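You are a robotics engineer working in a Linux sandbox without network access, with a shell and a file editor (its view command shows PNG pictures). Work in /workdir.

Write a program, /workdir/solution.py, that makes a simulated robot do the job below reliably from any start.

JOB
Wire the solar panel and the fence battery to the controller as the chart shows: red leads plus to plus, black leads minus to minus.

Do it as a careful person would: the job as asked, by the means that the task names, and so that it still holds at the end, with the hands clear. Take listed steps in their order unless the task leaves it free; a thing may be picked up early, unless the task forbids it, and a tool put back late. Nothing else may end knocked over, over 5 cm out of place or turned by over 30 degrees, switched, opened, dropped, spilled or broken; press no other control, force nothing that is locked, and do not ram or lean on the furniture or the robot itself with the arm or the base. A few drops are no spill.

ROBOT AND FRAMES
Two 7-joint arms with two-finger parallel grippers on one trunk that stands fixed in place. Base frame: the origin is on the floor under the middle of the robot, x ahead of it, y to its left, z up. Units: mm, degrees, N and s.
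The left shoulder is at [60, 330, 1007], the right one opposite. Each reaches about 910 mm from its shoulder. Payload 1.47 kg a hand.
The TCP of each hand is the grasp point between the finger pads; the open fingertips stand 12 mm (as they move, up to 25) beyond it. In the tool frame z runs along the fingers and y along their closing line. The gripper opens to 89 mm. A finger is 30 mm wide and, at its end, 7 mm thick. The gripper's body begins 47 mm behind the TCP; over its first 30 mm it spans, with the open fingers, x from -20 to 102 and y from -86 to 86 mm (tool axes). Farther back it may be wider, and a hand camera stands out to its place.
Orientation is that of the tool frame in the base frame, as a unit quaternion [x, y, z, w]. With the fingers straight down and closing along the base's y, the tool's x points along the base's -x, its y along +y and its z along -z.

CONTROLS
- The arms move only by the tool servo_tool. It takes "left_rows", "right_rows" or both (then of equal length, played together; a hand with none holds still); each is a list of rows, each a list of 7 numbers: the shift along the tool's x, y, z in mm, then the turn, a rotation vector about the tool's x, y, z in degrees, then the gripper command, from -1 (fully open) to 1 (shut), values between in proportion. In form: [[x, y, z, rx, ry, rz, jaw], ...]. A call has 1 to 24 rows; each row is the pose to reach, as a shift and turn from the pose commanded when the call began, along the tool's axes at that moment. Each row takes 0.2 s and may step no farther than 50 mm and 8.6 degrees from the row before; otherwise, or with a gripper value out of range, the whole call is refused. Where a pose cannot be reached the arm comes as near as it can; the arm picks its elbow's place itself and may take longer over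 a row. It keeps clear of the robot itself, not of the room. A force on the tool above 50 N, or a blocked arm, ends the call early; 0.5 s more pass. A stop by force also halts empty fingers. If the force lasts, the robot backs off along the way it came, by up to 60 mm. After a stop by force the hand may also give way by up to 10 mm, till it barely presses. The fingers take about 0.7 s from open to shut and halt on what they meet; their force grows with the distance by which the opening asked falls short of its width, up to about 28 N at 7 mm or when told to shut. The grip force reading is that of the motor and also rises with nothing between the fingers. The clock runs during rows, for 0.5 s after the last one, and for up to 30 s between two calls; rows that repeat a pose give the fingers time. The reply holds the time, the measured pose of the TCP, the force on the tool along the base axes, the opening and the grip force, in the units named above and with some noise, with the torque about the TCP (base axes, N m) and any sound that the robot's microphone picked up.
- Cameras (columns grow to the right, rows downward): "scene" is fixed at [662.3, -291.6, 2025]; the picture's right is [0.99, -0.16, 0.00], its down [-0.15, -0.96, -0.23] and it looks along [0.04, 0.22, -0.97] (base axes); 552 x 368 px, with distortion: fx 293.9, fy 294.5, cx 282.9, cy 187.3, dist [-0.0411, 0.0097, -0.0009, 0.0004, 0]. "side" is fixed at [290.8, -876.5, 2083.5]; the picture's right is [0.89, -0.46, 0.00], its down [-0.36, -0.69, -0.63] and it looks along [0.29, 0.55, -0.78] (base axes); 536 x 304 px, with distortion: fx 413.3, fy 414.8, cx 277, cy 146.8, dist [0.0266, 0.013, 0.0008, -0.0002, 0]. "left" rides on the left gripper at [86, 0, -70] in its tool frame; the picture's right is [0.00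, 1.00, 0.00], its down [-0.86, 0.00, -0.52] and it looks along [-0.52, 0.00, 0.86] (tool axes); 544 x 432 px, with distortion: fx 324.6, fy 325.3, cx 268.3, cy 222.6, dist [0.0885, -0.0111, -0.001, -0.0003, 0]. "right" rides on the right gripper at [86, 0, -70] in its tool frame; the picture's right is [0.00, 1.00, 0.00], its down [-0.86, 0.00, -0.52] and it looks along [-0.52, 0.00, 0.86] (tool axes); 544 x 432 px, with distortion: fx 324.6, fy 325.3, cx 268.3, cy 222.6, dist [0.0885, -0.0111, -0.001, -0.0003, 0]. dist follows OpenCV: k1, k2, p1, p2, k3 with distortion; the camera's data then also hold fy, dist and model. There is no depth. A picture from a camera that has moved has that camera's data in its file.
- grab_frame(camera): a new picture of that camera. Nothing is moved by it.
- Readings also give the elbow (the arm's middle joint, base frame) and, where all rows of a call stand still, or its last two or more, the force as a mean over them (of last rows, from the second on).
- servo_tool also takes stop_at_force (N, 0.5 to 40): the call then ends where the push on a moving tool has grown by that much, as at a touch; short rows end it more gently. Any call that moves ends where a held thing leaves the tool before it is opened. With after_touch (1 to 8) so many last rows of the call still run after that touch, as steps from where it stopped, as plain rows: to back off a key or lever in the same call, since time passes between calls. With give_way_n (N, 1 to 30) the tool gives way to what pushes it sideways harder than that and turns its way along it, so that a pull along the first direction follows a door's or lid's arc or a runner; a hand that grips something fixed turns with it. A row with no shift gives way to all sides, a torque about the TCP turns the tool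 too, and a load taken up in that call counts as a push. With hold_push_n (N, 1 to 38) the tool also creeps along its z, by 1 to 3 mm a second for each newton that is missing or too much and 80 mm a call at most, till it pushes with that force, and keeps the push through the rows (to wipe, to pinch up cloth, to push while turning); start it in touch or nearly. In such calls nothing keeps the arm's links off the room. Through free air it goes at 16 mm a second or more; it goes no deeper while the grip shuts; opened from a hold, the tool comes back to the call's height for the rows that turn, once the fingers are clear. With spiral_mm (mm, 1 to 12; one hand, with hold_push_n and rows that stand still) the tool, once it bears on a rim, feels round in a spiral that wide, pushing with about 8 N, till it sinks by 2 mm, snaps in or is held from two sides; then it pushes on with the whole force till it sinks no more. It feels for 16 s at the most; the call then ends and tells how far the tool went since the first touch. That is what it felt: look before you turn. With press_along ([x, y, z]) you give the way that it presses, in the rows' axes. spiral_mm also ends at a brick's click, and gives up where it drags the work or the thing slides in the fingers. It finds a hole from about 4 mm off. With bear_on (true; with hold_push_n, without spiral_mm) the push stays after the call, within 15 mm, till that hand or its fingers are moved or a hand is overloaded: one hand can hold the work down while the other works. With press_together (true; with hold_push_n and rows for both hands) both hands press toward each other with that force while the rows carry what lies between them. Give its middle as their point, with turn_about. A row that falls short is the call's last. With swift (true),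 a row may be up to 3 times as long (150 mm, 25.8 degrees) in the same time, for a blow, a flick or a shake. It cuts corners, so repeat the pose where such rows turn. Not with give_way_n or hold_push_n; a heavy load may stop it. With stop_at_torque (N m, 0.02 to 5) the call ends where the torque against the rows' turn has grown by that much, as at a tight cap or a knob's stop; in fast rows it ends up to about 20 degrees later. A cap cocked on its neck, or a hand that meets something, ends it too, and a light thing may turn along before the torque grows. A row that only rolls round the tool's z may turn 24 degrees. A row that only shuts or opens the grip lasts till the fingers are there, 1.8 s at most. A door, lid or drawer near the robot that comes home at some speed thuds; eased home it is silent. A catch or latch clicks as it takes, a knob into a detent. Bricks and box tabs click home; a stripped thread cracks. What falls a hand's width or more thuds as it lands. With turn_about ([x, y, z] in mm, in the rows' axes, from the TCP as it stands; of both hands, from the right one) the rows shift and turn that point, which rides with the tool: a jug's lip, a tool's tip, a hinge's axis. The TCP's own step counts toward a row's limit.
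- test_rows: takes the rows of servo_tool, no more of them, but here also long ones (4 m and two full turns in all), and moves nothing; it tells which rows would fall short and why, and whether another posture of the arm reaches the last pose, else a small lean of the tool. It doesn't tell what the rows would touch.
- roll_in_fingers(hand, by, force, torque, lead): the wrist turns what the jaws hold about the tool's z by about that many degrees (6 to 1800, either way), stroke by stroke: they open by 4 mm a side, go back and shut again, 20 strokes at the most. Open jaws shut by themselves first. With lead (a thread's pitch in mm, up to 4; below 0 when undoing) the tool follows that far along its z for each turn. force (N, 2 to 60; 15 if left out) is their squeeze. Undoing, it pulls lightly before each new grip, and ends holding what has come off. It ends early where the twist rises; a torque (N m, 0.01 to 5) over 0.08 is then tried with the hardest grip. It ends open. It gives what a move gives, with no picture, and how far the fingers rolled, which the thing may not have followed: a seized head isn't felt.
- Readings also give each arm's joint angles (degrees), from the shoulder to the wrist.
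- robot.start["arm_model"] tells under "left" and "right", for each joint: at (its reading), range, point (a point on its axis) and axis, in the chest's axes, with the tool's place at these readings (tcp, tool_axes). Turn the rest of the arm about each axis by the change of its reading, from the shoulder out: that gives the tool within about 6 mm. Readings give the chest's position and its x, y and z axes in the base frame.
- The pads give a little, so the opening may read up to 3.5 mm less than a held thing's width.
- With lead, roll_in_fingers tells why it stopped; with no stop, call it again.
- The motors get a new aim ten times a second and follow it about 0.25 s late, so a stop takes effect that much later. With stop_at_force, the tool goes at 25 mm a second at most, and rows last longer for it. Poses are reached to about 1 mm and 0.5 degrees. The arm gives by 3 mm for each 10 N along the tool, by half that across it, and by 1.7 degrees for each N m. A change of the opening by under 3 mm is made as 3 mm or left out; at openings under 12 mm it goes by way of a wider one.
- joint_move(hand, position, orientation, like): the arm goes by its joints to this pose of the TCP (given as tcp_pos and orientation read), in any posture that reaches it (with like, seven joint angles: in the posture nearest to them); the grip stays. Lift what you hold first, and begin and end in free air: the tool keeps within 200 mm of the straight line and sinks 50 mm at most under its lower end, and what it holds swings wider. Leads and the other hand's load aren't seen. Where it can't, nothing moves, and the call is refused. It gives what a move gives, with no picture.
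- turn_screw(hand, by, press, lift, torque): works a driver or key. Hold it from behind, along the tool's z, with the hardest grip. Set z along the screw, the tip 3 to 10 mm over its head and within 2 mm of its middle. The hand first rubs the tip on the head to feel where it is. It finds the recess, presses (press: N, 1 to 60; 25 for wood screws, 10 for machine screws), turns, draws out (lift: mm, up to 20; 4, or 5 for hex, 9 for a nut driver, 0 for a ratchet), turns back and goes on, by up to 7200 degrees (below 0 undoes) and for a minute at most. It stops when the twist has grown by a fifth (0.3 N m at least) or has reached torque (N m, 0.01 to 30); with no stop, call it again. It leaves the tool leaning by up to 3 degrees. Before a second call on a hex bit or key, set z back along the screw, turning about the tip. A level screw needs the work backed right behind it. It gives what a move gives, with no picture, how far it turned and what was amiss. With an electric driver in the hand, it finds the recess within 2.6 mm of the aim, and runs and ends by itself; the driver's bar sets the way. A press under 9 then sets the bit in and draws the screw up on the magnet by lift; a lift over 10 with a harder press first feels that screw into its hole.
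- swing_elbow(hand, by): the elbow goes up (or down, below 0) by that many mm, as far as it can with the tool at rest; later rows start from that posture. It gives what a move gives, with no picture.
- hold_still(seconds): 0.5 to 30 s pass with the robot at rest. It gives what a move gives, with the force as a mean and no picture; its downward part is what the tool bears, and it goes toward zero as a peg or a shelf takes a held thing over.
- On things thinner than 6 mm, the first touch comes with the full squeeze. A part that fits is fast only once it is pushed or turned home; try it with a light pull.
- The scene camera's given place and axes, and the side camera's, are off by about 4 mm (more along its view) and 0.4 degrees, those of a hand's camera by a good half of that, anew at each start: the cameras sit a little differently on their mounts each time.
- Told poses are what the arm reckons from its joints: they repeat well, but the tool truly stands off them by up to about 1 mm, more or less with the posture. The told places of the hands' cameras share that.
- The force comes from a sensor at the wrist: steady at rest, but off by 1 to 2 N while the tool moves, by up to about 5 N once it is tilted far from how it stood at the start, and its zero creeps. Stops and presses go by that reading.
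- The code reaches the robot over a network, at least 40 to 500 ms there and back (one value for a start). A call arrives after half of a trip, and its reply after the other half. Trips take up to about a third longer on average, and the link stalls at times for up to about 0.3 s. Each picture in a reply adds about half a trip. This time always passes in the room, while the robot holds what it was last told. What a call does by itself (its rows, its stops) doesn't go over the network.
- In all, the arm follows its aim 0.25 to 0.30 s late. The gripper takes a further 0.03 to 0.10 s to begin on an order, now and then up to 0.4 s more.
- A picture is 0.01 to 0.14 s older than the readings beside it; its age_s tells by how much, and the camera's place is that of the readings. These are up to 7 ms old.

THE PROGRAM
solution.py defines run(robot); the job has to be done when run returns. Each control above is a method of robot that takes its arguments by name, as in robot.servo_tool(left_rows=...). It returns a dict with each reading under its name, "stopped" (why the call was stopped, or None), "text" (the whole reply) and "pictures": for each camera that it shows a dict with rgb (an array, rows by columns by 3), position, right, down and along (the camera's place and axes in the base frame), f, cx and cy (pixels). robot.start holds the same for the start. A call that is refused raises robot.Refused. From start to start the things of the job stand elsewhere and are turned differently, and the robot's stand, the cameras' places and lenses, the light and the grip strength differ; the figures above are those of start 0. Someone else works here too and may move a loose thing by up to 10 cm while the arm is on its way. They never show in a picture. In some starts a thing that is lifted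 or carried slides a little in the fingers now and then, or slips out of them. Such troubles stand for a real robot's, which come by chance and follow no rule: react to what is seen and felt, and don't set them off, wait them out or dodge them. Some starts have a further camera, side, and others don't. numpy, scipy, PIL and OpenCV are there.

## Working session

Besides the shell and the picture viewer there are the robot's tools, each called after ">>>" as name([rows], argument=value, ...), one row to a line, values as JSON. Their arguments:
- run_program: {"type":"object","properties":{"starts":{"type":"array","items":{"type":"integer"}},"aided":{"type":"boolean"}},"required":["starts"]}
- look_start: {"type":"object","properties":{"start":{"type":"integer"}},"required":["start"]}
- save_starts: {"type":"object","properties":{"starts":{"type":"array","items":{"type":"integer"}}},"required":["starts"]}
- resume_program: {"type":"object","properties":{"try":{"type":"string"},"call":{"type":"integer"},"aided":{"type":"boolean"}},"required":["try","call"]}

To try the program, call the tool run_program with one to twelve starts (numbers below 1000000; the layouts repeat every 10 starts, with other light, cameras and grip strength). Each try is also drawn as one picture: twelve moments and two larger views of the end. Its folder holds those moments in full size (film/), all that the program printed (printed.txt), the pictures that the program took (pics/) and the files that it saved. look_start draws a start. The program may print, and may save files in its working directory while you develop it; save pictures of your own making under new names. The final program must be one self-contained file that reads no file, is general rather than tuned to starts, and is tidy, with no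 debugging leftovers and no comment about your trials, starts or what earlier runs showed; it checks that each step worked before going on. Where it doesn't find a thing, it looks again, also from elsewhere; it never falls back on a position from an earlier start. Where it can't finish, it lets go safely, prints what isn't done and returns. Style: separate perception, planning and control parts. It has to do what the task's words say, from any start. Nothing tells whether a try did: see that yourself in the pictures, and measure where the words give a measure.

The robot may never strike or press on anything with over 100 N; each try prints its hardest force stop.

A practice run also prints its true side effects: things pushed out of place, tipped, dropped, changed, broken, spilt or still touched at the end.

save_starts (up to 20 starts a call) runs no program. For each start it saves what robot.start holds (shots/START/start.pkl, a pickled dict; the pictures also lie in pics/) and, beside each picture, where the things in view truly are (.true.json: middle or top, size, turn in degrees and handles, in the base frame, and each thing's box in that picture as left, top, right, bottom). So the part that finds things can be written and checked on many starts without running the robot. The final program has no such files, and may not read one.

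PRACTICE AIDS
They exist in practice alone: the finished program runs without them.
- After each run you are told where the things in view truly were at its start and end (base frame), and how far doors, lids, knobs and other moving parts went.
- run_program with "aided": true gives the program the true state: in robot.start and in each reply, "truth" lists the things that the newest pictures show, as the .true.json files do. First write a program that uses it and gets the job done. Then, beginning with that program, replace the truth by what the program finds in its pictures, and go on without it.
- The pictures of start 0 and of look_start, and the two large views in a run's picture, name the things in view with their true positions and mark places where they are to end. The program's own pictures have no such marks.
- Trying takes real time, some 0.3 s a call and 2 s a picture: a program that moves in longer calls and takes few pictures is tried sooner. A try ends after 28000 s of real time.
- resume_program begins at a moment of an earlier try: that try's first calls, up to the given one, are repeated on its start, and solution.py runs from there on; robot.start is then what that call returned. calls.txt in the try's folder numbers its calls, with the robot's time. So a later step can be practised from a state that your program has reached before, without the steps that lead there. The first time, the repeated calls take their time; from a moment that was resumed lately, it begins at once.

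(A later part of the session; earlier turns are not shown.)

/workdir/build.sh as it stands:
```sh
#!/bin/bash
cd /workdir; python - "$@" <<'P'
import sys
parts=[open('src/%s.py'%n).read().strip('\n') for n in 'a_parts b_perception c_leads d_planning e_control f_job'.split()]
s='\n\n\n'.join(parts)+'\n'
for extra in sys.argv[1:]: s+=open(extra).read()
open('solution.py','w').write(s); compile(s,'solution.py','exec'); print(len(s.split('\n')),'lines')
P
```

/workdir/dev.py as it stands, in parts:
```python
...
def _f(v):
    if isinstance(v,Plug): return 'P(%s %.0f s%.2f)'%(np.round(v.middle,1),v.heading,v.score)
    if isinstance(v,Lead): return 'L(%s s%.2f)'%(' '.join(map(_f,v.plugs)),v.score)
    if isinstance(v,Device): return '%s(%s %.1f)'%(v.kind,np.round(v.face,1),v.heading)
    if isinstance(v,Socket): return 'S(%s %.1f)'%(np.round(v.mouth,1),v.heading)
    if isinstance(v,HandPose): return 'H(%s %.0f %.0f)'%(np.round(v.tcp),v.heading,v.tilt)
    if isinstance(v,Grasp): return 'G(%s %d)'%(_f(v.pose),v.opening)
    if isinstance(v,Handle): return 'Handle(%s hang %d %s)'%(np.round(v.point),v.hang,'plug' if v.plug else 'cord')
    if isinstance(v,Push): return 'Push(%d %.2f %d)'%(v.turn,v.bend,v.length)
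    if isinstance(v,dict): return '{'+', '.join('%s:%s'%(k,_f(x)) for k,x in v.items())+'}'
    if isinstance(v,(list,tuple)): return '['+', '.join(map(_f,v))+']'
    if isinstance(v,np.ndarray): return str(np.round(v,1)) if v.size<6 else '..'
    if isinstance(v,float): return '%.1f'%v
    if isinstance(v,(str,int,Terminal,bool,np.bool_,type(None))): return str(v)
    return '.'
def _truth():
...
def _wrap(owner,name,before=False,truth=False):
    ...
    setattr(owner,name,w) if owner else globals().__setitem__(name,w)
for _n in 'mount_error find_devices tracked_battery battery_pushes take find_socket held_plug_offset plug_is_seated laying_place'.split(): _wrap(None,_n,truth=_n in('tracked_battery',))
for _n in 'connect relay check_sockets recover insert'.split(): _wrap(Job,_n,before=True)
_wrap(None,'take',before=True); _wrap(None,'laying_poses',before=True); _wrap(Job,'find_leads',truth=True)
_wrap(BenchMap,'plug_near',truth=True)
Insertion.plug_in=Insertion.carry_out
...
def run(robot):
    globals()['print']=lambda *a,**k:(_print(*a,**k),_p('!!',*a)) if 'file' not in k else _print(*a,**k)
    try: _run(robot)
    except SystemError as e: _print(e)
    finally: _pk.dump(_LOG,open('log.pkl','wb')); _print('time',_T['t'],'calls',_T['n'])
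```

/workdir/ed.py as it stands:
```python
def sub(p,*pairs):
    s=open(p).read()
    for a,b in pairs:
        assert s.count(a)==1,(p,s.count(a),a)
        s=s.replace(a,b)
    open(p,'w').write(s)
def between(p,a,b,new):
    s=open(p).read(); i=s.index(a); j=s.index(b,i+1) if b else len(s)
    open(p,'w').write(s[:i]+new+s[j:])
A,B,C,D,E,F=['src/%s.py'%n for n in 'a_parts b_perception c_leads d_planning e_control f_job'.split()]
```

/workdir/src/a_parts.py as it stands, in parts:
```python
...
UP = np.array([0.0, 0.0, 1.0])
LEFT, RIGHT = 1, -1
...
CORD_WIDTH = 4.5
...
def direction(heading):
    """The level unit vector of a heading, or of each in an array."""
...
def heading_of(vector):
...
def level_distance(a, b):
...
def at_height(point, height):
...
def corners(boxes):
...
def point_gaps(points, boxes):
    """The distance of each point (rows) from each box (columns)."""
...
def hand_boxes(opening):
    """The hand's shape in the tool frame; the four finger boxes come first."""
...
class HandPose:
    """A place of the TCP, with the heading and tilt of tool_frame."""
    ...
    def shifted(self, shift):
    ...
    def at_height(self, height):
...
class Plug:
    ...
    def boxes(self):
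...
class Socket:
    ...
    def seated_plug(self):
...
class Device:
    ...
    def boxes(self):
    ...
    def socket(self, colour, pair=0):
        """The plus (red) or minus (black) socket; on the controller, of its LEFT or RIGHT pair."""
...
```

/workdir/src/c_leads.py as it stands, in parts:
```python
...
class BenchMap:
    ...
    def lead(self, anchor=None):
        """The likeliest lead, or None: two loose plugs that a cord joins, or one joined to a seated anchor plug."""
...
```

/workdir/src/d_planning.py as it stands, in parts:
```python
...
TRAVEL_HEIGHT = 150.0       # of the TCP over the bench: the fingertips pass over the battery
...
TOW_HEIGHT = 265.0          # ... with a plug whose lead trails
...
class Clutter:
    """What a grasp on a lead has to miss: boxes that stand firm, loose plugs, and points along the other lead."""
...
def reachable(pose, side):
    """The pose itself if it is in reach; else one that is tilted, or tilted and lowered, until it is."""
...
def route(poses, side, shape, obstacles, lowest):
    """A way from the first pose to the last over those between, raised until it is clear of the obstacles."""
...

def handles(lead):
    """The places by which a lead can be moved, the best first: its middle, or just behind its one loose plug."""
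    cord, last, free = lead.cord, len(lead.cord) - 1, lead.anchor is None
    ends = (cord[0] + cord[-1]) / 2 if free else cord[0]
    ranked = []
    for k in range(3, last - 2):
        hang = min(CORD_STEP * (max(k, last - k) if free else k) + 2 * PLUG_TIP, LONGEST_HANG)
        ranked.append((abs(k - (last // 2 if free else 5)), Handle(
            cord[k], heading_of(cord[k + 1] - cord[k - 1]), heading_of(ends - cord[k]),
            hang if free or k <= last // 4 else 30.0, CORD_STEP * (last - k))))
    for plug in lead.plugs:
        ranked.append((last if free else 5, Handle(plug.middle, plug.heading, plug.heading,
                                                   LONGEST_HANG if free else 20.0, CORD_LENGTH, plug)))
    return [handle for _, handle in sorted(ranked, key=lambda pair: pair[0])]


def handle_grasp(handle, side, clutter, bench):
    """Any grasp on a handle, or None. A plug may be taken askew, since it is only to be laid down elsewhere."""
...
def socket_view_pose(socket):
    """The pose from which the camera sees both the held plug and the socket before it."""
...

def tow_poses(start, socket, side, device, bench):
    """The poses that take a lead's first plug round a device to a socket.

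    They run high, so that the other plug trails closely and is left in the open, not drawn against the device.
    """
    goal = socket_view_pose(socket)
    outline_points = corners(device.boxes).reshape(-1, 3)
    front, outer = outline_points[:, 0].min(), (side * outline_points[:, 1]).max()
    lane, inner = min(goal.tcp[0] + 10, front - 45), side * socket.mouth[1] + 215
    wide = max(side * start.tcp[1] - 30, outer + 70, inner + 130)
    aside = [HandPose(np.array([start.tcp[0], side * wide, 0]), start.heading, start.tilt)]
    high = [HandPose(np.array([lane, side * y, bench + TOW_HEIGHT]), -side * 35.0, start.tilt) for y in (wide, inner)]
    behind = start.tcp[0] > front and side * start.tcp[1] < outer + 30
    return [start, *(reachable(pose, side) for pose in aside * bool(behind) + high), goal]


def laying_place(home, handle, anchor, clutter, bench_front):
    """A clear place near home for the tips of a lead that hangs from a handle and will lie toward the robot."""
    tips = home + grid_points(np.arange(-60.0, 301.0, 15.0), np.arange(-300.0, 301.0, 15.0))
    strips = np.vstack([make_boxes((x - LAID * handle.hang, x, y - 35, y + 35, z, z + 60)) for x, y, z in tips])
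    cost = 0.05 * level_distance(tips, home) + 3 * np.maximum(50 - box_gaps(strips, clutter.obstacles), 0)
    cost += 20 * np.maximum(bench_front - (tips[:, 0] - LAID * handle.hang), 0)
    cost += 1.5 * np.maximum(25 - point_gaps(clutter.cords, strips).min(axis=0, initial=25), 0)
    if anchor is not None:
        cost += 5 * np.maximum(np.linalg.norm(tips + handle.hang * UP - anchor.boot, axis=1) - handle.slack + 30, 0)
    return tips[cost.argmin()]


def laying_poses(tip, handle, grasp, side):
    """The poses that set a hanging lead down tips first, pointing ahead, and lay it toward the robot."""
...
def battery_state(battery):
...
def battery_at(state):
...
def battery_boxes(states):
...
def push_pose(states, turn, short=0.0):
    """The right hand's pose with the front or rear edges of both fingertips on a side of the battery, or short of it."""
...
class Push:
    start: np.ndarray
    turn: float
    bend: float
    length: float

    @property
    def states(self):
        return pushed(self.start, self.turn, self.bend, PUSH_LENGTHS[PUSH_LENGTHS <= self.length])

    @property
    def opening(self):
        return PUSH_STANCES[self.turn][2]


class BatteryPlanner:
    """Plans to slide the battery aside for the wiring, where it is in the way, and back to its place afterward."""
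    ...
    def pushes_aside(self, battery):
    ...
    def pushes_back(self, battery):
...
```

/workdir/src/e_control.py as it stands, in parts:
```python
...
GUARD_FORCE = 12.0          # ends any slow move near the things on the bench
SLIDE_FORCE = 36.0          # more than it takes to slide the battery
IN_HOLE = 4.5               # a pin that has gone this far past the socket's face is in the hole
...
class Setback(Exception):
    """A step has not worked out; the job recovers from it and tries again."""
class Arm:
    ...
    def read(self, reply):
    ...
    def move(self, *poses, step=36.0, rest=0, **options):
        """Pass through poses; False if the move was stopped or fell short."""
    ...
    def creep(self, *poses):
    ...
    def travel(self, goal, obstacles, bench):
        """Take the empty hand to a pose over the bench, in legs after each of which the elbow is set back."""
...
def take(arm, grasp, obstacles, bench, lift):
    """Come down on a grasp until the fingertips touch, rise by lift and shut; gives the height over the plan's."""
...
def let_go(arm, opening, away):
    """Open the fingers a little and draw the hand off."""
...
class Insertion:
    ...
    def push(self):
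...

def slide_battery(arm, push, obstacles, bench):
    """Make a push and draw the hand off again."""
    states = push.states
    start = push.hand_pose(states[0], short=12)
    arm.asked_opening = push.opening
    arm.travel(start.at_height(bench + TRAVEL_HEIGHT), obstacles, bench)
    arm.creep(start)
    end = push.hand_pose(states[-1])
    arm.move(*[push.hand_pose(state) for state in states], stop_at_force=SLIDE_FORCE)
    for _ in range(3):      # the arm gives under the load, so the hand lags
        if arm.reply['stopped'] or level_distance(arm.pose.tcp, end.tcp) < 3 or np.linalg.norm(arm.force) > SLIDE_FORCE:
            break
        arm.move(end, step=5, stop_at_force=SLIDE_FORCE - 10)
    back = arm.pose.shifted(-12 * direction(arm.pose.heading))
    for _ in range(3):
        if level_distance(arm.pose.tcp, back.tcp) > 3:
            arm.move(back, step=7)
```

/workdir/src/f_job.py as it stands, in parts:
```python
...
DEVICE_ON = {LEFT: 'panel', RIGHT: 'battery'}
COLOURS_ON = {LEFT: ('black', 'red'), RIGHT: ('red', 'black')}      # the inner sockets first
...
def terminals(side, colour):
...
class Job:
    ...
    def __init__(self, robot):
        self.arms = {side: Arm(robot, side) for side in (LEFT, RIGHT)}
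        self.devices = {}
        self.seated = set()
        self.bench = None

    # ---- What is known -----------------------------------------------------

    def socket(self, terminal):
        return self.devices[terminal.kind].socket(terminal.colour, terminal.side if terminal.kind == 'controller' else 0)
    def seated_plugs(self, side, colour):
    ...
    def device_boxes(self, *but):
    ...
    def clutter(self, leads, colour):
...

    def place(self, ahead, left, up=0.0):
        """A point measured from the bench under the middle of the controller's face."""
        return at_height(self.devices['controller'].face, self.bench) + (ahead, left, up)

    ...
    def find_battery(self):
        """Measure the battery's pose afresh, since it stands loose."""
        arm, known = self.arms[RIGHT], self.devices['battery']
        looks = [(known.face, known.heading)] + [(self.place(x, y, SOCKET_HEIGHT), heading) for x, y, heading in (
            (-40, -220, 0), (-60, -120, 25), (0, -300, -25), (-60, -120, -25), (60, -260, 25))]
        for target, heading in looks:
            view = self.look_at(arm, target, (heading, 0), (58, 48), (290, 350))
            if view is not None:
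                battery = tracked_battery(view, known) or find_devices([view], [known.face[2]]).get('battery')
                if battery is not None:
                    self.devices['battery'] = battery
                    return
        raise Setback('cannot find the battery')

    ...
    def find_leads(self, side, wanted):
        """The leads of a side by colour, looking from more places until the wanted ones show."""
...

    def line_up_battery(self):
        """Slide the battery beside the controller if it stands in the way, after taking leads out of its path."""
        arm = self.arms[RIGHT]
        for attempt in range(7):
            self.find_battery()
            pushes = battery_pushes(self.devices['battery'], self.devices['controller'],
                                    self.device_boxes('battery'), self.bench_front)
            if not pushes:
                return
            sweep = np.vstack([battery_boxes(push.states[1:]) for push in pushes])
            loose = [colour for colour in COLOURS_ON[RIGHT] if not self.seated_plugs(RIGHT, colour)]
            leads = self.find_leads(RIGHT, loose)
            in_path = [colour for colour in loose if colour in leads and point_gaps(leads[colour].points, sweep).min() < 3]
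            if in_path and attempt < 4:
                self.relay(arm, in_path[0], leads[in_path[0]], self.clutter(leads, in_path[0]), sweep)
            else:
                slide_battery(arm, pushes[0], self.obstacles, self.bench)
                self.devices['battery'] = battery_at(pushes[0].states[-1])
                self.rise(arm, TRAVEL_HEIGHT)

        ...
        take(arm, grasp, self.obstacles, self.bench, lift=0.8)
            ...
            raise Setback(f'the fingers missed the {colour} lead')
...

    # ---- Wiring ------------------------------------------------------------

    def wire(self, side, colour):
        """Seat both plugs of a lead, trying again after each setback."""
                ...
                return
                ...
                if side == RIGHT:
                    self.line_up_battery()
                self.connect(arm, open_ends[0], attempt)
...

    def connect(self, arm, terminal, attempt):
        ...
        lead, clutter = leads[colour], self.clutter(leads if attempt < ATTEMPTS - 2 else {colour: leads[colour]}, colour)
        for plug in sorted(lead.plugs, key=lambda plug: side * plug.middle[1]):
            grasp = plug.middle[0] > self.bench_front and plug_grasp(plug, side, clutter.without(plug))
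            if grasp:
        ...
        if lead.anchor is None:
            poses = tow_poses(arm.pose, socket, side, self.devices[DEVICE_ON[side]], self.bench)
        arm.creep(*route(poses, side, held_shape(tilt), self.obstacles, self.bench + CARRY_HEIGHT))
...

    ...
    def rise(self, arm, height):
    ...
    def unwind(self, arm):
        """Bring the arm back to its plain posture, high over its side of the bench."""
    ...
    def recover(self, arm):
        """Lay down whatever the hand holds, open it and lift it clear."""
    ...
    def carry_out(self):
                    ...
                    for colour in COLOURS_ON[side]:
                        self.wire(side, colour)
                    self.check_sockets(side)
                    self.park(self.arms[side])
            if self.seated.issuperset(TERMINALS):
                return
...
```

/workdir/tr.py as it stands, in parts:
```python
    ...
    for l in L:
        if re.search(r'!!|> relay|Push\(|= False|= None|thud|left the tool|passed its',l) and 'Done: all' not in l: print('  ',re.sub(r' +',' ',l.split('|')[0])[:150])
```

View /workdir/view/a.png

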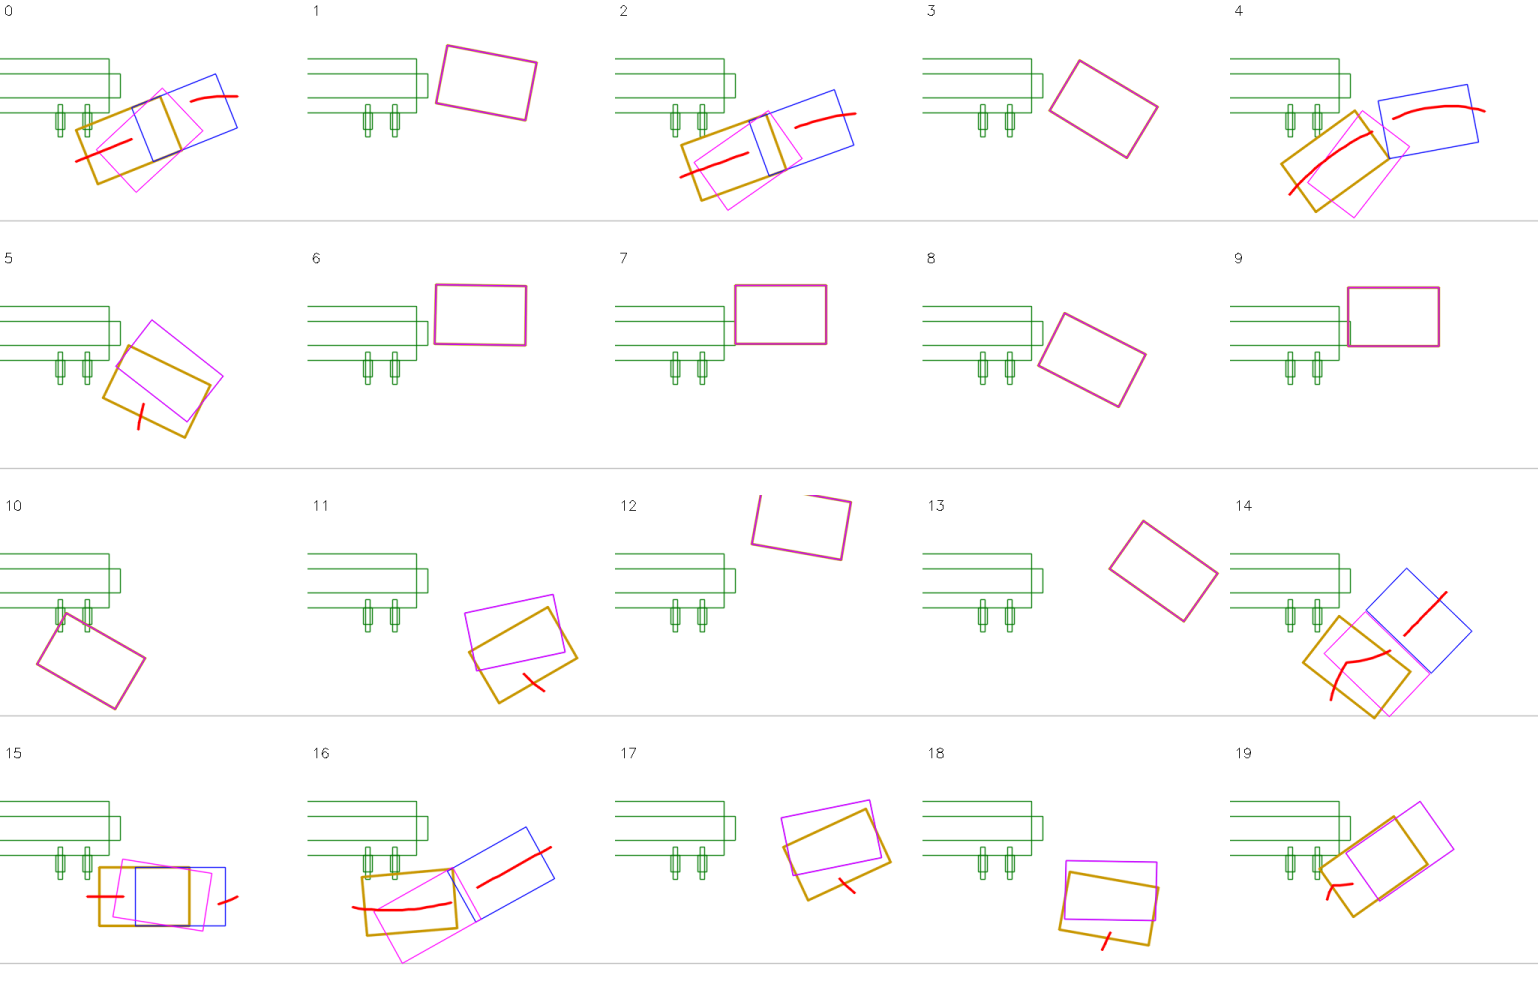

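```bash
cd /workdir && python - <<'P'
exec(open('ed.py').read())
between(E,"def slide_battery",None,'''def slide_battery(arm, push, obstacles, bench):
    """Make a push and draw the hand off again."""
    poses = [push_pose(state, push.turn) for state in push.states]
    start = push_pose(push.start, push.turn, short=12)
    arm.asked_opening = push.opening
    arm.travel(start.at_height(bench + TRAVEL_HEIGHT), obstacles, bench)
    arm.creep(start)
    arm.move(*poses, stop_at_force=SLIDE_FORCE)
    for _ in range(3):      # the arm gives under the load, so the hand lags
        if (arm.reply['stopped'] or level_distance(arm.pose.tcp, poses[-1].tcp) < 3
                or np.linalg.norm(arm.force) > SLIDE_FORCE):
            break
        arm.move(poses[-1], step=5, stop_at_force=SLIDE_FORCE - 10)
    back = arm.pose.shifted(-12 * direction(push.states[-1, 3] + push.turn))
    for _ in range(3):
        if level_distance(arm.pose.tcp, back.tcp) > 3:
            arm.move(back, step=7)
''')
sub(E,("SLIDE_FORCE = 36.0 ","TUG_FORCE = 25.0            # more than it takes to draw a cord from under the battery's edge\nSLIDE_FORCE = 36.0 "))
sub(D,('''def handles(lead):
    """The places by which a lead can be moved, the best first: its middle, or just behind its one loose plug."""
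    cord, last, free = lead.cord, len(lead.cord) - 1, lead.anchor is None
''','''def caught_at(lead, battery):
    """The index of the point where a free lead's cord lies hard against the battery, maybe under its edge; or None."""
    gaps = point_gaps(lead.cord, battery.boxes)
    return gaps.argmin() if lead.anchor is None and gaps.min() < 4 else None


def handles(lead, best=None):
    """The places by which a lead can be moved, nearest to a point of its cord: its middle, or behind its loose plug."""
    cord, last, free = lead.cord, len(lead.cord) - 1, lead.anchor is None
    if best is None:
        best = last // 2 if free else 5
'''),("abs(k - (last // 2 if free else 5))","abs(k - best)"))
between(D,"def tow_poses","def laying_place",'''def tow_poses(start, socket, side, device, bench, bench_front):
    """The poses that take a lead's first plug round a device to a socket.

    They run high, so that the other plug trails closely and is left in the open, not drawn against the device or
    off the bench, and they come down before the device, so that the cord does not drape over it.
    """
    goal = socket_view_pose(socket)
    outline_points = corners(device.boxes).reshape(-1, 3)
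    front, outer = outline_points[:, 0].min(), (side * outline_points[:, 1]).max()
    lane, inner = min(goal.tcp[0] + 10, front - 40), side * socket.mouth[1] + 215
    wide = max(side * start.tcp[1] - 30, outer + 70, inner + 130)
    aside = [HandPose(np.array([start.tcp[0], side * wide, 0]), start.heading, start.tilt)]
    behind = start.tcp[0] > front and side * start.tcp[1] < outer + 30
    high = [HandPose(np.array([max(lane, bench_front + 50), side * y, bench + TOW_HEIGHT]), -side * 35.0, start.tilt)
            for y in (wide, inner)]
    low = [HandPose(np.array([lane, goal.tcp[1] + side * 50, goal.tcp[2] + 20]), -side * 15.0, start.tilt)]
    way = aside * bool(behind) + high + low * bool(lane < goal.tcp[0])
    return [start, *(reachable(pose, side) for pose in way), goal]


''')
sub(F,("self.devices[DEVICE_ON[side]], self.bench)","self.devices[DEVICE_ON[side]], self.bench, self.bench_front)"),
("""        self.bench = None

""","""        self.bench = None
        self.battery_home = None
        self.battery_slid = False

"""),
("""    def place(self, ahead""","""    @property
    def battery_planner(self):
        plugs = [self.socket(end).seated_plug.boxes for end in self.seated if end.kind != 'battery']
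        return BatteryPlanner(self.battery_home, self.devices['controller'],
                              np.vstack([self.device_boxes('battery'), *plugs]), self.bench_front)

    def place(self, ahead"""),
('''        """Measure the battery's pose afresh, since it stands loose."""''','''        """Measure the battery's pose afresh, since it stands loose. Where someone else puts it, there it belongs."""'''),
("""                    self.devices['battery'] = battery
                    return
""","""                    moved = level_distance(battery.face, known.face) > 30 and not self.battery_slid
                    if moved or self.battery_home is None:
                        self.battery_home = battery_state(battery)
                    self.devices['battery'] = battery
                    return battery
"""))
between(F,"    def line_up_battery","    # ---- Wiring",'''    def slide(self, push):
        arm = self.arms[RIGHT]
        self.battery_slid = True
        slide_battery(arm, push, self.obstacles, self.bench)
        self.devices['battery'] = battery_at(push.states[-1])
        self.rise(arm, TRAVEL_HEIGHT)

    def move_battery_aside(self):
        """Slide the battery aside if it stands in the way, after taking leads out of its path."""
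        for attempt in range(7):
            battery = self.find_battery()
            pushes = self.battery_planner.pushes_aside(battery)
            if not pushes:
                return
            sweep = np.vstack([battery_boxes(push.states) for push in pushes])
            loose = [colour for colour in COLOURS_ON[RIGHT] if not self.seated_plugs(RIGHT, colour)]
            leads = self.find_leads(RIGHT, loose)
            in_path = [colour for colour in loose if colour in leads and point_gaps(leads[colour].points, sweep).min() < 3]
            if in_path and attempt < 4:
                self.relay(self.arms[RIGHT], in_path[0], leads[in_path[0]], self.clutter(leads, in_path[0]), sweep)
            else:
                self.slide(pushes[0])

    def put_battery_back(self):
        """Slide the battery back to where it stood, if it is far from there."""
        for _ in range(6):
            try:
                self.unwind(self.arms[RIGHT])
                battery = self.find_battery()
                pushes = self.battery_planner.pushes_back(battery)
                if not pushes:
                    return
                self.slide(pushes[0])
            except Setback as setback:
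                print(f'Setback while putting the battery back: {setback}')
                self.recover(self.arms[RIGHT])

    def relay(self, arm, colour, lead, clutter, *keep_clear):
        """Lift a lead and lay it down where its plugs are easy to take, and clear of some further boxes."""
        side, battery = arm.side, self.devices['battery']
        caught = caught_at(lead, battery)
        for handle in handles(lead, caught):
            grasp = handle.point[0] > self.bench_front and handle_grasp(handle, side, clutter, self.bench)
            if grasp:
                break
        else:
            raise Setback(f'the {colour} lead cannot be reached')
        home = at_height(self.socket(terminals(side, colour)[1]).mouth, self.bench) + (-45, side * 60, 0)
        avoided = Clutter(np.vstack([clutter.obstacles, *keep_clear]), clutter.plugs, clutter.cords)
        laying = laying_poses(laying_place(home, handle, lead.anchor, avoided, self.bench_front), handle, grasp, side)
        take(arm, grasp, self.obstacles, self.bench, lift=0.8)
        if not 0.8 < arm.opening < (2 * CORD_WIDTH - 2 if handle.plug is None else grasp.opening):
            raise Setback(f'the fingers missed the {colour} lead')
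        if caught is not None:
            away = direction(heading_of(lead.cord[caught] - battery_state(battery)[:3]))
            arm.move(reachable(arm.pose.shifted(45 * away + 12 * UP), side), step=4, stop_at_force=TUG_FORCE)
        lifted = reachable(arm.pose.shifted(min(handle.hang, 110) * UP), side)
        arm.creep(lifted, *route([lifted, laying[0]], side, hand_boxes(arm.opening), self.obstacles,
                                 self.bench + handle.hang + 35), *laying[1:])
        let_go(arm, arm.opening + 20, 40 * UP)

''')
sub(F,("self.line_up_battery()","self.move_battery_aside()"),
("""        for plug in sorted(lead.plugs, key=lambda plug: side * plug.middle[1]):
""","""        free_to_take = lead.plugs if caught_at(lead, self.devices['battery']) is None else []
        for plug in sorted(free_to_take, key=lambda plug: side * plug.middle[1]):
"""),
("""                        self.wire(side, colour)
""","""                        self.wire(side, colour)
                    if side == RIGHT:
                        self.put_battery_back()
"""))
sub('dev.py',(" battery_pushes take"," caught_at take"),("_wrap(BenchMap,'plug_near',truth=True)","_wrap(BenchMap,'plug_near',truth=True); _wrap(BatteryPlanner,'pushes_aside'); _wrap(BatteryPlanner,'pushes_back')"),
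("(str,int,Terminal,","(str,int,np.integer,Terminal,"),
("    finally: _pk","    finally: _print('TRUTH',_truth()); _pk"))
sub('tr.py',("and 'Done: all' not in l","and 'Done: all' not in l and 'caught_at' not in l"))
P
./build.sh dev.py
```

```text
1697 lines
```

>>> run_program(starts=[0,2,3,4,5,8], aided=true)

```text
start 0: the program ran to its end; ended at 687 s after 398 calls; force stops 0; side effects: none; picture: runs/025_start0/film.png
truly, at the start (base frame, mm): red lead middle [551.0, 420.0, 743.0]; red plug middle [646.0, 479.0, 747.0], turned -73.0 degrees; red plug middle [662.0, 427.0, 747.0], turned -73.0 degrees; black lead middle [586.0, 305.0, 743.0]; black plug middle [670.0, 377.0, 747.0], turned -63.0 degrees; black plug middle [695.0, 329.0, 747.0], turned -63.0 degrees; red lead middle [568.0, -335.0, 743.0]; red plug middle [676.0, -307.0, 747.0], turned -89.0 degrees; red plug middle [677.0, -361.0, 747.0], turned -89.0 degrees; black lead middle [718.0, -381.0, 743.0]; black plug middle [784.0, -286.0, 747.0], turned -69.0 degrees; black plug middle [803.0, -336.0, 747.0], turned -69.0 degrees; fence battery middle [653.0, -105.0, 793.0], turned -68.0 degrees
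truly, at the end (base frame, mm): red lead middle [551.0, 420.0, 743.0]; red plug middle [646.0, 479.0, 747.0], turned -73.0 degrees; red plug middle [662.0, 427.0, 747.0], turned -73.0 degrees; black lead middle [586.0, 305.0, 743.0]; black plug middle [670.0, 377.0, 747.0], turned -63.0 degrees; black plug middle [695.0, 329.0, 747.0], turned -63.0 degrees; red lead middle [647.0, -102.0, 792.0]; red plug middle [626.0, -197.0, 778.0], turned 106.0 degrees; red plug middle [686.0, 10.0, 778.0], turned -88.0 degrees; black lead middle [750.0, -121.0, 767.0]; black plug middle [803.0, -212.0, 747.0], turned 97.0 degrees; black plug middle [687.0, -34.0, 778.0], turned -91.0 degrees; fence battery middle [690.0, -195.0, 793.0], turned -68.0 degrees; wiring chart middle [1049.0, -153.0, 873.0], turned -78.0 degrees
Setback at the battery's minus socket: the hand met something
Setback at the battery's minus socket: the fingers missed the black lead
Setback at the battery's minus socket: the fingers missed the black lead
Setback at the battery's minus socket: the fingers missed the black lead
Setback at the battery's minus socket: the black lead cannot be reached
Setback at the battery's minus socket: the black lead cannot be reached
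Setback at the battery's minus socket: the fingers missed the black lead
too many setbacks
TRUTH r[646, 479, 747]/17 r[662, 427, 747]/17 b[670, 377, 747]/27 b[695, 329, 747]/27 r[626, -196, 778]/-164 r[686, 10, 778]/2 b[804, -210, 747]/-172 b[687, -34, 778]/-1~91 BAT[690, -195, 793]/22 BAT[1049, -153, 873]/12
time 686.5 calls 398

start 2: the program ran to its end; ended at 145 s after 96 calls; force stops 0; side effects: none; picture: runs/025_start2/film.png
truly, at the start (base frame, mm): red lead middle [598.0, 600.0, 743.0]; red plug middle [708.0, 582.0, 747.0], turned -113.0 degrees; red plug middle [687.0, 532.0, 747.0], turned -113.0 degrees; black lead middle [576.0, 284.0, 743.0]; black plug middle [648.0, 369.0, 747.0], turned -54.0 degrees; black plug middle [679.0, 325.0, 747.0], turned -54.0 degrees; red lead middle [788.0, -142.0, 743.0]; red plug middle [890.0, -188.0, 747.0], turned -128.0 degrees; red plug middle [855.0, -229.0, 747.0], turned -128.0 degrees; black lead middle [694.0, -511.0, 743.0]; black plug middle [764.0, -425.0, 747.0], turned -53.0 degrees; black plug middle [797.0, -468.0, 747.0], turned -53.0 degrees; fence battery middle [624.0, -88.0, 793.0], turned -70.0 degrees
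truly, at the end (base frame, mm): red lead middle [598.0, 600.0, 743.0]; red plug middle [708.0, 582.0, 747.0], turned -113.0 degrees; red plug middle [687.0, 532.0, 747.0], turned -113.0 degrees; black lead middle [576.0, 284.0, 743.0]; black plug middle [648.0, 369.0, 747.0], turned -54.0 degrees; black plug middle [679.0, 325.0, 747.0], turned -54.0 degrees; red lead middle [788.0, -142.0, 743.0]; red plug middle [890.0, -188.0, 747.0], turned -128.0 degrees; red plug middle [855.0, -229.0, 747.0], turned -128.0 degrees; black lead middle [694.0, -511.0, 743.0]; black plug middle [764.0, -425.0, 747.0], turned -53.0 degrees; black plug middle [797.0, -468.0, 747.0], turned -53.0 degrees; fence battery middle [665.0, -196.0, 793.0], turned -70.0 degrees
Setback at the controller's battery plus socket: the red lead cannot be reached
Setback at the controller's battery plus socket: the red lead cannot be reached
Setback at the controller's battery plus socket: the red lead cannot be reached
Setback at the controller's battery plus socket: the red lead cannot be reached
Setback at the controller's battery plus socket: the red lead cannot be reached
Setback at the controller's battery plus socket: the red lead cannot be reached
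Setback at the controller's battery plus socket: the red lead cannot be reached
too many setbacks
TRUTH r[708, 582, 747]/-23 r[687, 532, 747]/-23 b[648, 369, 747]/36 b[679, 325, 747]/36 r[890, -188, 747]/-38 r[855, -229, 747]/-38 b[764, -425, 747]/37 b[797, -468, 747]/37 BAT[665, -196, 793]/20
time 145.2 calls 96

start 3: the program ran to its end; ended at 824 s after 418 calls; force stops 0; side effects: none; picture: runs/025_start3/film.png
truly, at the start (base frame, mm): red lead middle [604.0, 569.0, 743.0]; red plug middle [715.0, 558.0, 747.0], turned -110.0 degrees; red plug middle [697.0, 507.0, 747.0], turned -110.0 degrees; black lead middle [534.0, 331.0, 743.0]; black plug middle [641.0, 361.0, 747.0], turned -88.0 degrees; black plug middle [643.0, 307.0, 747.0], turned -88.0 degrees; red lead middle [757.0, -293.0, 743.0]; red plug middle [853.0, -237.0, 747.0], turned -74.0 degrees; red plug middle [868.0, -289.0, 747.0], turned -73.0 degrees; black lead middle [563.0, -403.0, 743.0]; black plug middle [673.0, -395.0, 747.0], turned -100.0 degrees; black plug middle [664.0, -448.0, 747.0], turned -100.0 degrees; fence battery middle [705.0, -190.0, 793.0], turned -121.0 degrees
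truly, at the end (base frame, mm): red lead middle [584.0, 191.0, 760.0]; red plug middle [686.0, 266.0, 778.0], turned -90.0 degrees; red plug middle [687.0, 115.0, 778.0], turned -90.0 degrees; black lead middle [585.0, 145.0, 759.0]; black plug middle [686.0, 220.0, 778.0], turned -90.0 degrees; black plug middle [687.0, 70.0, 778.0], turned -91.0 degrees; red lead middle [576.0, -48.0, 757.0]; red plug middle [686.0, 10.0, 778.0], turned -90.0 degrees; red plug middle [665.0, -139.0, 778.0], turned -122.0 degrees; black lead middle [565.0, -76.0, 761.0]; black plug middle [687.0, -35.0, 778.0], turned -89.0 degrees; black plug middle [641.0, -177.0, 778.0], turned -122.0 degrees; fence battery middle [704.0, -190.0, 793.0], turned -123.0 degrees
Done: all eight plugs are seated.
TRUTH r[686, 266, 778]/0~91 r[687, 115, 778]/0~91 b[686, 220, 778]/0~91 b[687, 70, 778]/-1 r[686, 10, 778]/0 r[665, -139, 778]/-32~91 b[687, -35, 778]/1 b[641, -177, 778]/-32 BAT[704, -190, 793]/-33
time 824.1 calls 418

start 4: the program ran to its end; ended at 821 s after 464 calls; force stops 0; side effects: sk battery was pushed out of place; picture: runs/025_start4/film.png
truly, at the start (base frame, mm): red lead middle [716.0, 513.0, 743.0]; red plug middle [821.0, 549.0, 747.0], turned -85.0 degrees; red plug middle [825.0, 495.0, 747.0], turned -85.0 degrees; black lead middle [545.0, 313.0, 743.0]; black plug middle [643.0, 365.0, 747.0], turned -76.0 degrees; black plug middle [656.0, 312.0, 747.0], turned -76.0 degrees; red lead middle [605.0, -337.0, 743.0]; red plug middle [708.0, -294.0, 747.0], turned -81.0 degrees; red plug middle [716.0, -347.0, 747.0], turned -81.0 degrees; black lead middle [567.0, -494.0, 743.0]; black plug middle [648.0, -418.0, 747.0], turned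 -61.0 degrees; black plug middle [674.0, -466.0, 747.0], turned -61.0 degrees; fence battery middle [618.0, -66.0, 793.0], turned -54.0 degrees
truly, at the end (base frame, mm): red lead middle [716.0, 513.0, 743.0]; red plug middle [821.0, 549.0, 747.0], turned -85.0 degrees; red plug middle [825.0, 495.0, 747.0], turned -85.0 degrees; black lead middle [545.0, 313.0, 743.0]; black plug middle [643.0, 365.0, 747.0], turned -76.0 degrees; black plug middle [656.0, 312.0, 747.0], turned -76.0 degrees; red lead middle [609.0, -91.0, 788.0]; red plug middle [620.0, -211.0, 778.0], turned 101.0 degrees; red plug middle [687.0, 10.0, 778.0], turned -89.0 degrees; black lead middle [741.0, -129.0, 782.0]; black plug middle [686.0, -35.0, 778.0], turned -89.0 degrees; black plug middle [854.0, -184.0, 749.0], turned 140.0 degrees; fence battery middle [684.0, -223.0, 793.0], turned -80.0 degrees
Setback at the battery's minus socket: the hand met something
Setback at the battery's minus socket: the fingers came down on something
Setback at the battery's minus socket: the fingers came down on something
Setback at the battery's minus socket: the fingers came down on something
Setback at the battery's minus socket: the fingers missed the black lead
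Setback at the battery's minus socket: the hand met something
Setback at the battery's minus socket: the black lead cannot be reached
too many setbacks
TRUTH r[821, 549, 747]/5 r[825, 495, 747]/5 b[643, 365, 747]/14 b[656, 312, 747]/14 r[620, -211, 778]/-169 r[687, 10, 778]/1 b[686, -35, 778]/1~89 b[854, -184, 749]/-130 BAT[684, -223, 793]/10
time 821.2 calls 464

start 5: the program ran to its end; ended at 1092 s after 562 calls; force stops 0; side effects: none; picture: runs/025_start5/film.png
truly, at the start (base frame, mm): red lead middle [758.0, 412.0, 743.0]; red plug middle [842.0, 485.0, 747.0], turned -63.0 degrees; red plug middle [867.0, 437.0, 747.0], turned -63.0 degrees; black lead middle [578.0, 452.0, 743.0]; black plug middle [689.0, 451.0, 747.0], turned -104.0 degrees; black plug middle [675.0, 399.0, 747.0], turned -104.0 degrees; red lead middle [559.0, -270.0, 743.0]; red plug middle [669.0, -285.0, 747.0], turned -111.0 degrees; red plug middle [649.0, -335.0, 747.0], turned -111.0 degrees; black lead middle [662.0, -422.0, 743.0]; black plug middle [772.0, -434.0, 747.0], turned -110.0 degrees; black plug middle [753.0, -485.0, 747.0], turned -110.0 degrees
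truly, at the end (base frame, mm): red lead middle [758.0, 412.0, 743.0]; red plug middle [842.0, 485.0, 747.0], turned -63.0 degrees; red plug middle [867.0, 437.0, 747.0], turned -63.0 degrees; black lead middle [578.0, 452.0, 743.0]; black plug middle [689.0, 451.0, 747.0], turned -104.0 degrees; black plug middle [675.0, 399.0, 747.0], turned -104.0 degrees; red lead middle [579.0, 9.0, 752.0]; red plug middle [610.0, -90.0, 747.0], turned -165.0 degrees; red plug middle [686.0, 10.0, 778.0], turned -90.0 degrees; black lead middle [662.0, -422.0, 743.0]; black plug middle [772.0, -434.0, 747.0], turned -110.0 degrees; black plug middle [753.0, -485.0, 747.0], turned -110.0 degrees; fence battery middle [678.0, -174.0, 793.0], turned -129.0 degrees; wiring chart middle [990.0, -86.0, 873.0], turned -104.0 degrees
Setback at the battery's plus socket: the plug does not go home
Setback at the battery's plus socket: the plug does not go home
Setback at the battery's plus socket: the plug does not go home
Setback at the battery's plus socket: the plug does not go home
Setback at the battery's plus socket: the plug does not go home
Setback at the battery's plus socket: the plug does not go home
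Setback at the battery's plus socket: the plug does not go home
too many setbacks
TRUTH r[842, 485, 747]/27 r[867, 437, 747]/27 b[689, 451, 747]/-14 b[675, 399, 747]/-14 r[622, -91, 798]/-40~111 r[686, 10, 778]/0 b[772, -434, 747]/-20 b[753, -485, 747]/-20 BAT[679, -175, 793]/-40 BAT[990, -86, 873]/-14
time 1091.6 calls 562

start 8: the program ran to its end; ended at 800 s after 390 calls; force stops 0; side effects: none; picture: runs/025_start8/film.png
truly, at the start (base frame, mm): red lead middle [651.0, 501.0, 743.0]; red plug middle [745.0, 562.0, 747.0], turned -71.0 degrees; red plug middle [762.0, 510.0, 747.0], turned -71.0 degrees; black lead middle [625.0, 432.0, 769.0]; black plug middle [728.0, 388.0, 749.0], turned 158.0 degrees; black plug middle [688.0, 356.0, 747.0], turned -165.0 degrees; red lead middle [660.0, -294.0, 743.0]; red plug middle [772.0, -291.0, 747.0], turned -102.0 degrees; red plug middle [760.0, -343.0, 747.0], turned -102.0 degrees; black lead middle [603.0, -421.0, 743.0]; black plug middle [714.0, -424.0, 747.0], turned -106.0 degrees; black plug middle [700.0, -476.0, 747.0], turned -106.0 degrees; fence battery middle [699.0, -171.0, 793.0], turned -117.0 degrees
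truly, at the end (base frame, mm): red lead middle [583.0, 190.0, 763.0]; red plug middle [686.0, 266.0, 778.0], turned -90.0 degrees; red plug middle [686.0, 115.0, 778.0], turned -90.0 degrees; black lead middle [585.0, 149.0, 760.0]; black plug middle [687.0, 221.0, 778.0], turned -90.0 degrees; black plug middle [687.0, 70.0, 778.0], turned -57.0 degrees; red lead middle [578.0, -40.0, 770.0]; red plug middle [656.0, -124.0, 778.0], turned 124.0 degrees; red plug middle [686.0, 10.0, 778.0], turned -89.0 degrees; black lead middle [562.0, -71.0, 759.0]; black plug middle [687.0, -35.0, 778.0], turned -90.0 degrees; black plug middle [636.0, -165.0, 777.0], turned -116.0 degrees
Setback at the battery's minus socket: the plug does not go home
Done: all eight plugs are seated.
TRUTH r[686, 266, 778]/0~91 r[686, 115, 778]/0 b[687, 221, 778]/0~91 b[687, 70, 778]/33~91 r[656, -124, 778]/-146~91 r[686, 10, 778]/1 b[687, -35, 778]/0~91 b[636, -165, 777]/-26~92 BAT[700, -172, 793]/-27
time 799.7 calls 390
```

```bash
cd /workdir && python tr.py 25 | cut -c1-140 | grep -v "caught_at" | head -90
```

```text
== 025_start0 685s spirals [] pics 79
    17 28s pushes_aside = [Push(270 0.00 100)] 
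    144 291s > relay black L(P([ 601.9 -181.9 749.5] -114 s0.66) s1.27)
    153 329s !! Setback at the battery's minus socket: the hand met something
    192 381s > relay black L(P([ 823.5 -218.9 749.5] -126 s0.83) s1.20)
    199 398s !! Setback at the battery's minus socket: the fingers missed the black lead
    233 442s > relay black L(P([ 806.9 -200.1 749.5] -146 s0.83) s1.17)
    240 458s !! Setback at the battery's minus socket: the fingers missed the black lead
    274 504s > relay black L(P([ 806.5 -203.7 749.5] -144 s0.84) s1.18)
    282 521s !! Setback at the battery's minus socket: the fingers missed the black lead
    321 572s > relay black L(P([ 802.3 -203.7 749.5] -147 s0.80) s1.21)
    321 572s !! Setback at the battery's minus socket: the black lead cannot be reached
    357 624s > relay black L(P([ 802.3 -203.7 749.5] -146 s0.76) s1.16)
    357 624s !! Setback at the battery's minus socket: the black lead cannot be reached
    388 666s > relay black L(P([ 806.1 -207.7 749.5] -143 s0.83) s1.16)
    396 684s !! Setback at the battery's minus socket: the fingers missed the black lead
== 025_start2 145s spirals [] pics 30
    17 27s pushes_aside = [Push(270 0.00 120)] 
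    42 71s > relay red L(P([ 853.8 -229.1 748.3] -38 s1.21) P([ 888.4 -188.9 748.3] -38 s1.20) s2.04)
    42 71s !! Setback at the controller's battery plus socket: the red lead cannot be reached
    51 83s > relay red L(P([ 854. -229.5 748.3] -38 s1.20) P([ 888.8 -189.7 748.3] -38 s1.19) s2.02)
    51 83s !! Setback at the controller's battery plus socket: the red lead cannot be reached
    60 95s > relay red L(P([ 888.4 -189.3 748.3] -37 s1.21) P([ 853.8 -229.5 748.3] -38 s1.20) s2.04)
    60 95s !! Setback at the controller's battery plus socket: the red lead cannot be reached
    69 108s > relay red L(P([ 889.2 -189.9 748.3] -38 s1.21) P([ 854.4 -229.9 748.3] -38 s1.20) s2.05)
    69 108s !! Setback at the controller's battery plus socket: the red lead cannot be reached
    78 120s > relay red L(P([ 888.8 -189.3 748.3] -38 s1.20) P([ 854.4 -229.9 748.3] -38 s1.19) s2.04)
    78 120s !! Setback at the controller's battery plus socket: the red lead cannot be reached
    87 133s > relay red L(P([ 888.4 -189.3 748.3] -38 s1.21) P([ 853.8 -229.5 748.3] -38 s1.20) s2.06)
    87 133s !! Setback at the controller's battery plus socket: the red lead cannot be reached
    96 145s > relay red L(P([ 853.8 -229.9 748.3] -38 s1.21) P([ 888.6 -189.7 748.3] -38 s1.20) s2.03)
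    96 145s !! Setback at the controller's battery plus socket: the red lead cannot be reached
== 025_start3 824s spirals ['290'] pics 45
    23 37s > relay red L(P([ 838.6 -243. 749.2] 16 s0.90) P([ 838.4 -298.6 749.2] 19 s0.56) s1.47)
    93 205s > relay red L(P([ 581.4 -311.8 749.2] -88 s0.78) s1.53)
    146 313s holds_against_pull = False 
    146 313s plug_in = False 
== 025_start4 821s spirals ['114'] pics 82
    19 29s pushes_aside = [Push(270 -0.15 170)] 
    25 38s > relay red L(P([ 717.6 -345.9 748.8] 8 s1.12) P([ 709.2 -292.7 748.8] 10 s1.10) s2.04)
    44 97s pushes_aside = [Push(270 -0.15 170)] 
    212 430s > relay black L(P([ 563.2 -245.1 748.8] -76 s0.79) s1.54)
    255 503s > relay black L( s0.66)
    262 523s !! Setback at the battery's minus socket: the hand met something
    296 570s !! Setback at the battery's minus socket: the fingers came down on something
    325 610s !! Setback at the battery's minus socket: the fingers came down on something
    351 645s !! Setback at the battery's minus socket: the fingers came down on something
    369 667s > relay black L(P([686.2 -18.7 748.8] 2 s0.61) s1.15)
    376 685s !! Setback at the battery's minus socket: the fingers missed the black lead
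    414 732s > relay black L( s0.72)
    421 768s !! Setback at the battery's minus socket: the hand met something
    464 821s > relay black L( s0.52)
    464 821s !! Setback at the battery's minus socket: the black lead cannot be reached
== 025_start5 1090s spirals ['124', '177', '198'] pics 59
    18 34s pushes_aside = [Push(0 -0.45 40)] 
    114 245s holds_against_pull = False 
    114 245s plug_in = False 
    137 290s holds_against_pull = False 
    137 290s plug_in = False 
    139 295s !! Setback at the battery's plus socket: the plug does not go home
    188 392s holds_against_pull = False 
    188 392s plug_in = False 
    208 433s holds_against_pull = False 
    208 433s plug_in = False 
    210 438s !! Setback at the battery's plus socket: the plug does not go home
    255 522s holds_against_pull = False 
    255 522s plug_in = False 
    271 551s holds_against_pull = False 
    271 551s plug_in = False 
    273 555s !! Setback at the battery's plus socket: the plug does not go home
    318 636s holds_against_pull = False 
    318 636s plug_in = False 
    337 672s holds_against_pull = False 
    337 672s plug_in = False 
    339 676s !! Setback at the battery's plus socket: the plug does not go home
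    387 767s holds_against_pull = False 
    387 767s plug_in = False 
    403 796s holds_against_pull = False 
    403 796s plug_in = False 
    405 800s !! Setback at the battery's plus socket: the plug does not go home
    453 889s holds_against_pull = False 
    453 889s plug_in = False 
    471 922s holds_against_pull = False 
    471 922s plug_in = False 
    473 927s !! Setback at the battery's plus socket: the plug does not go home
    486 948s pushes_aside = [Push(0 -0.45 10)] 
    539 1050s holds_against_pull = False 
    539 1050s plug_in = False 
    556 1080s holds_against_pull = False 
    556 1080s plug_in = False 
```

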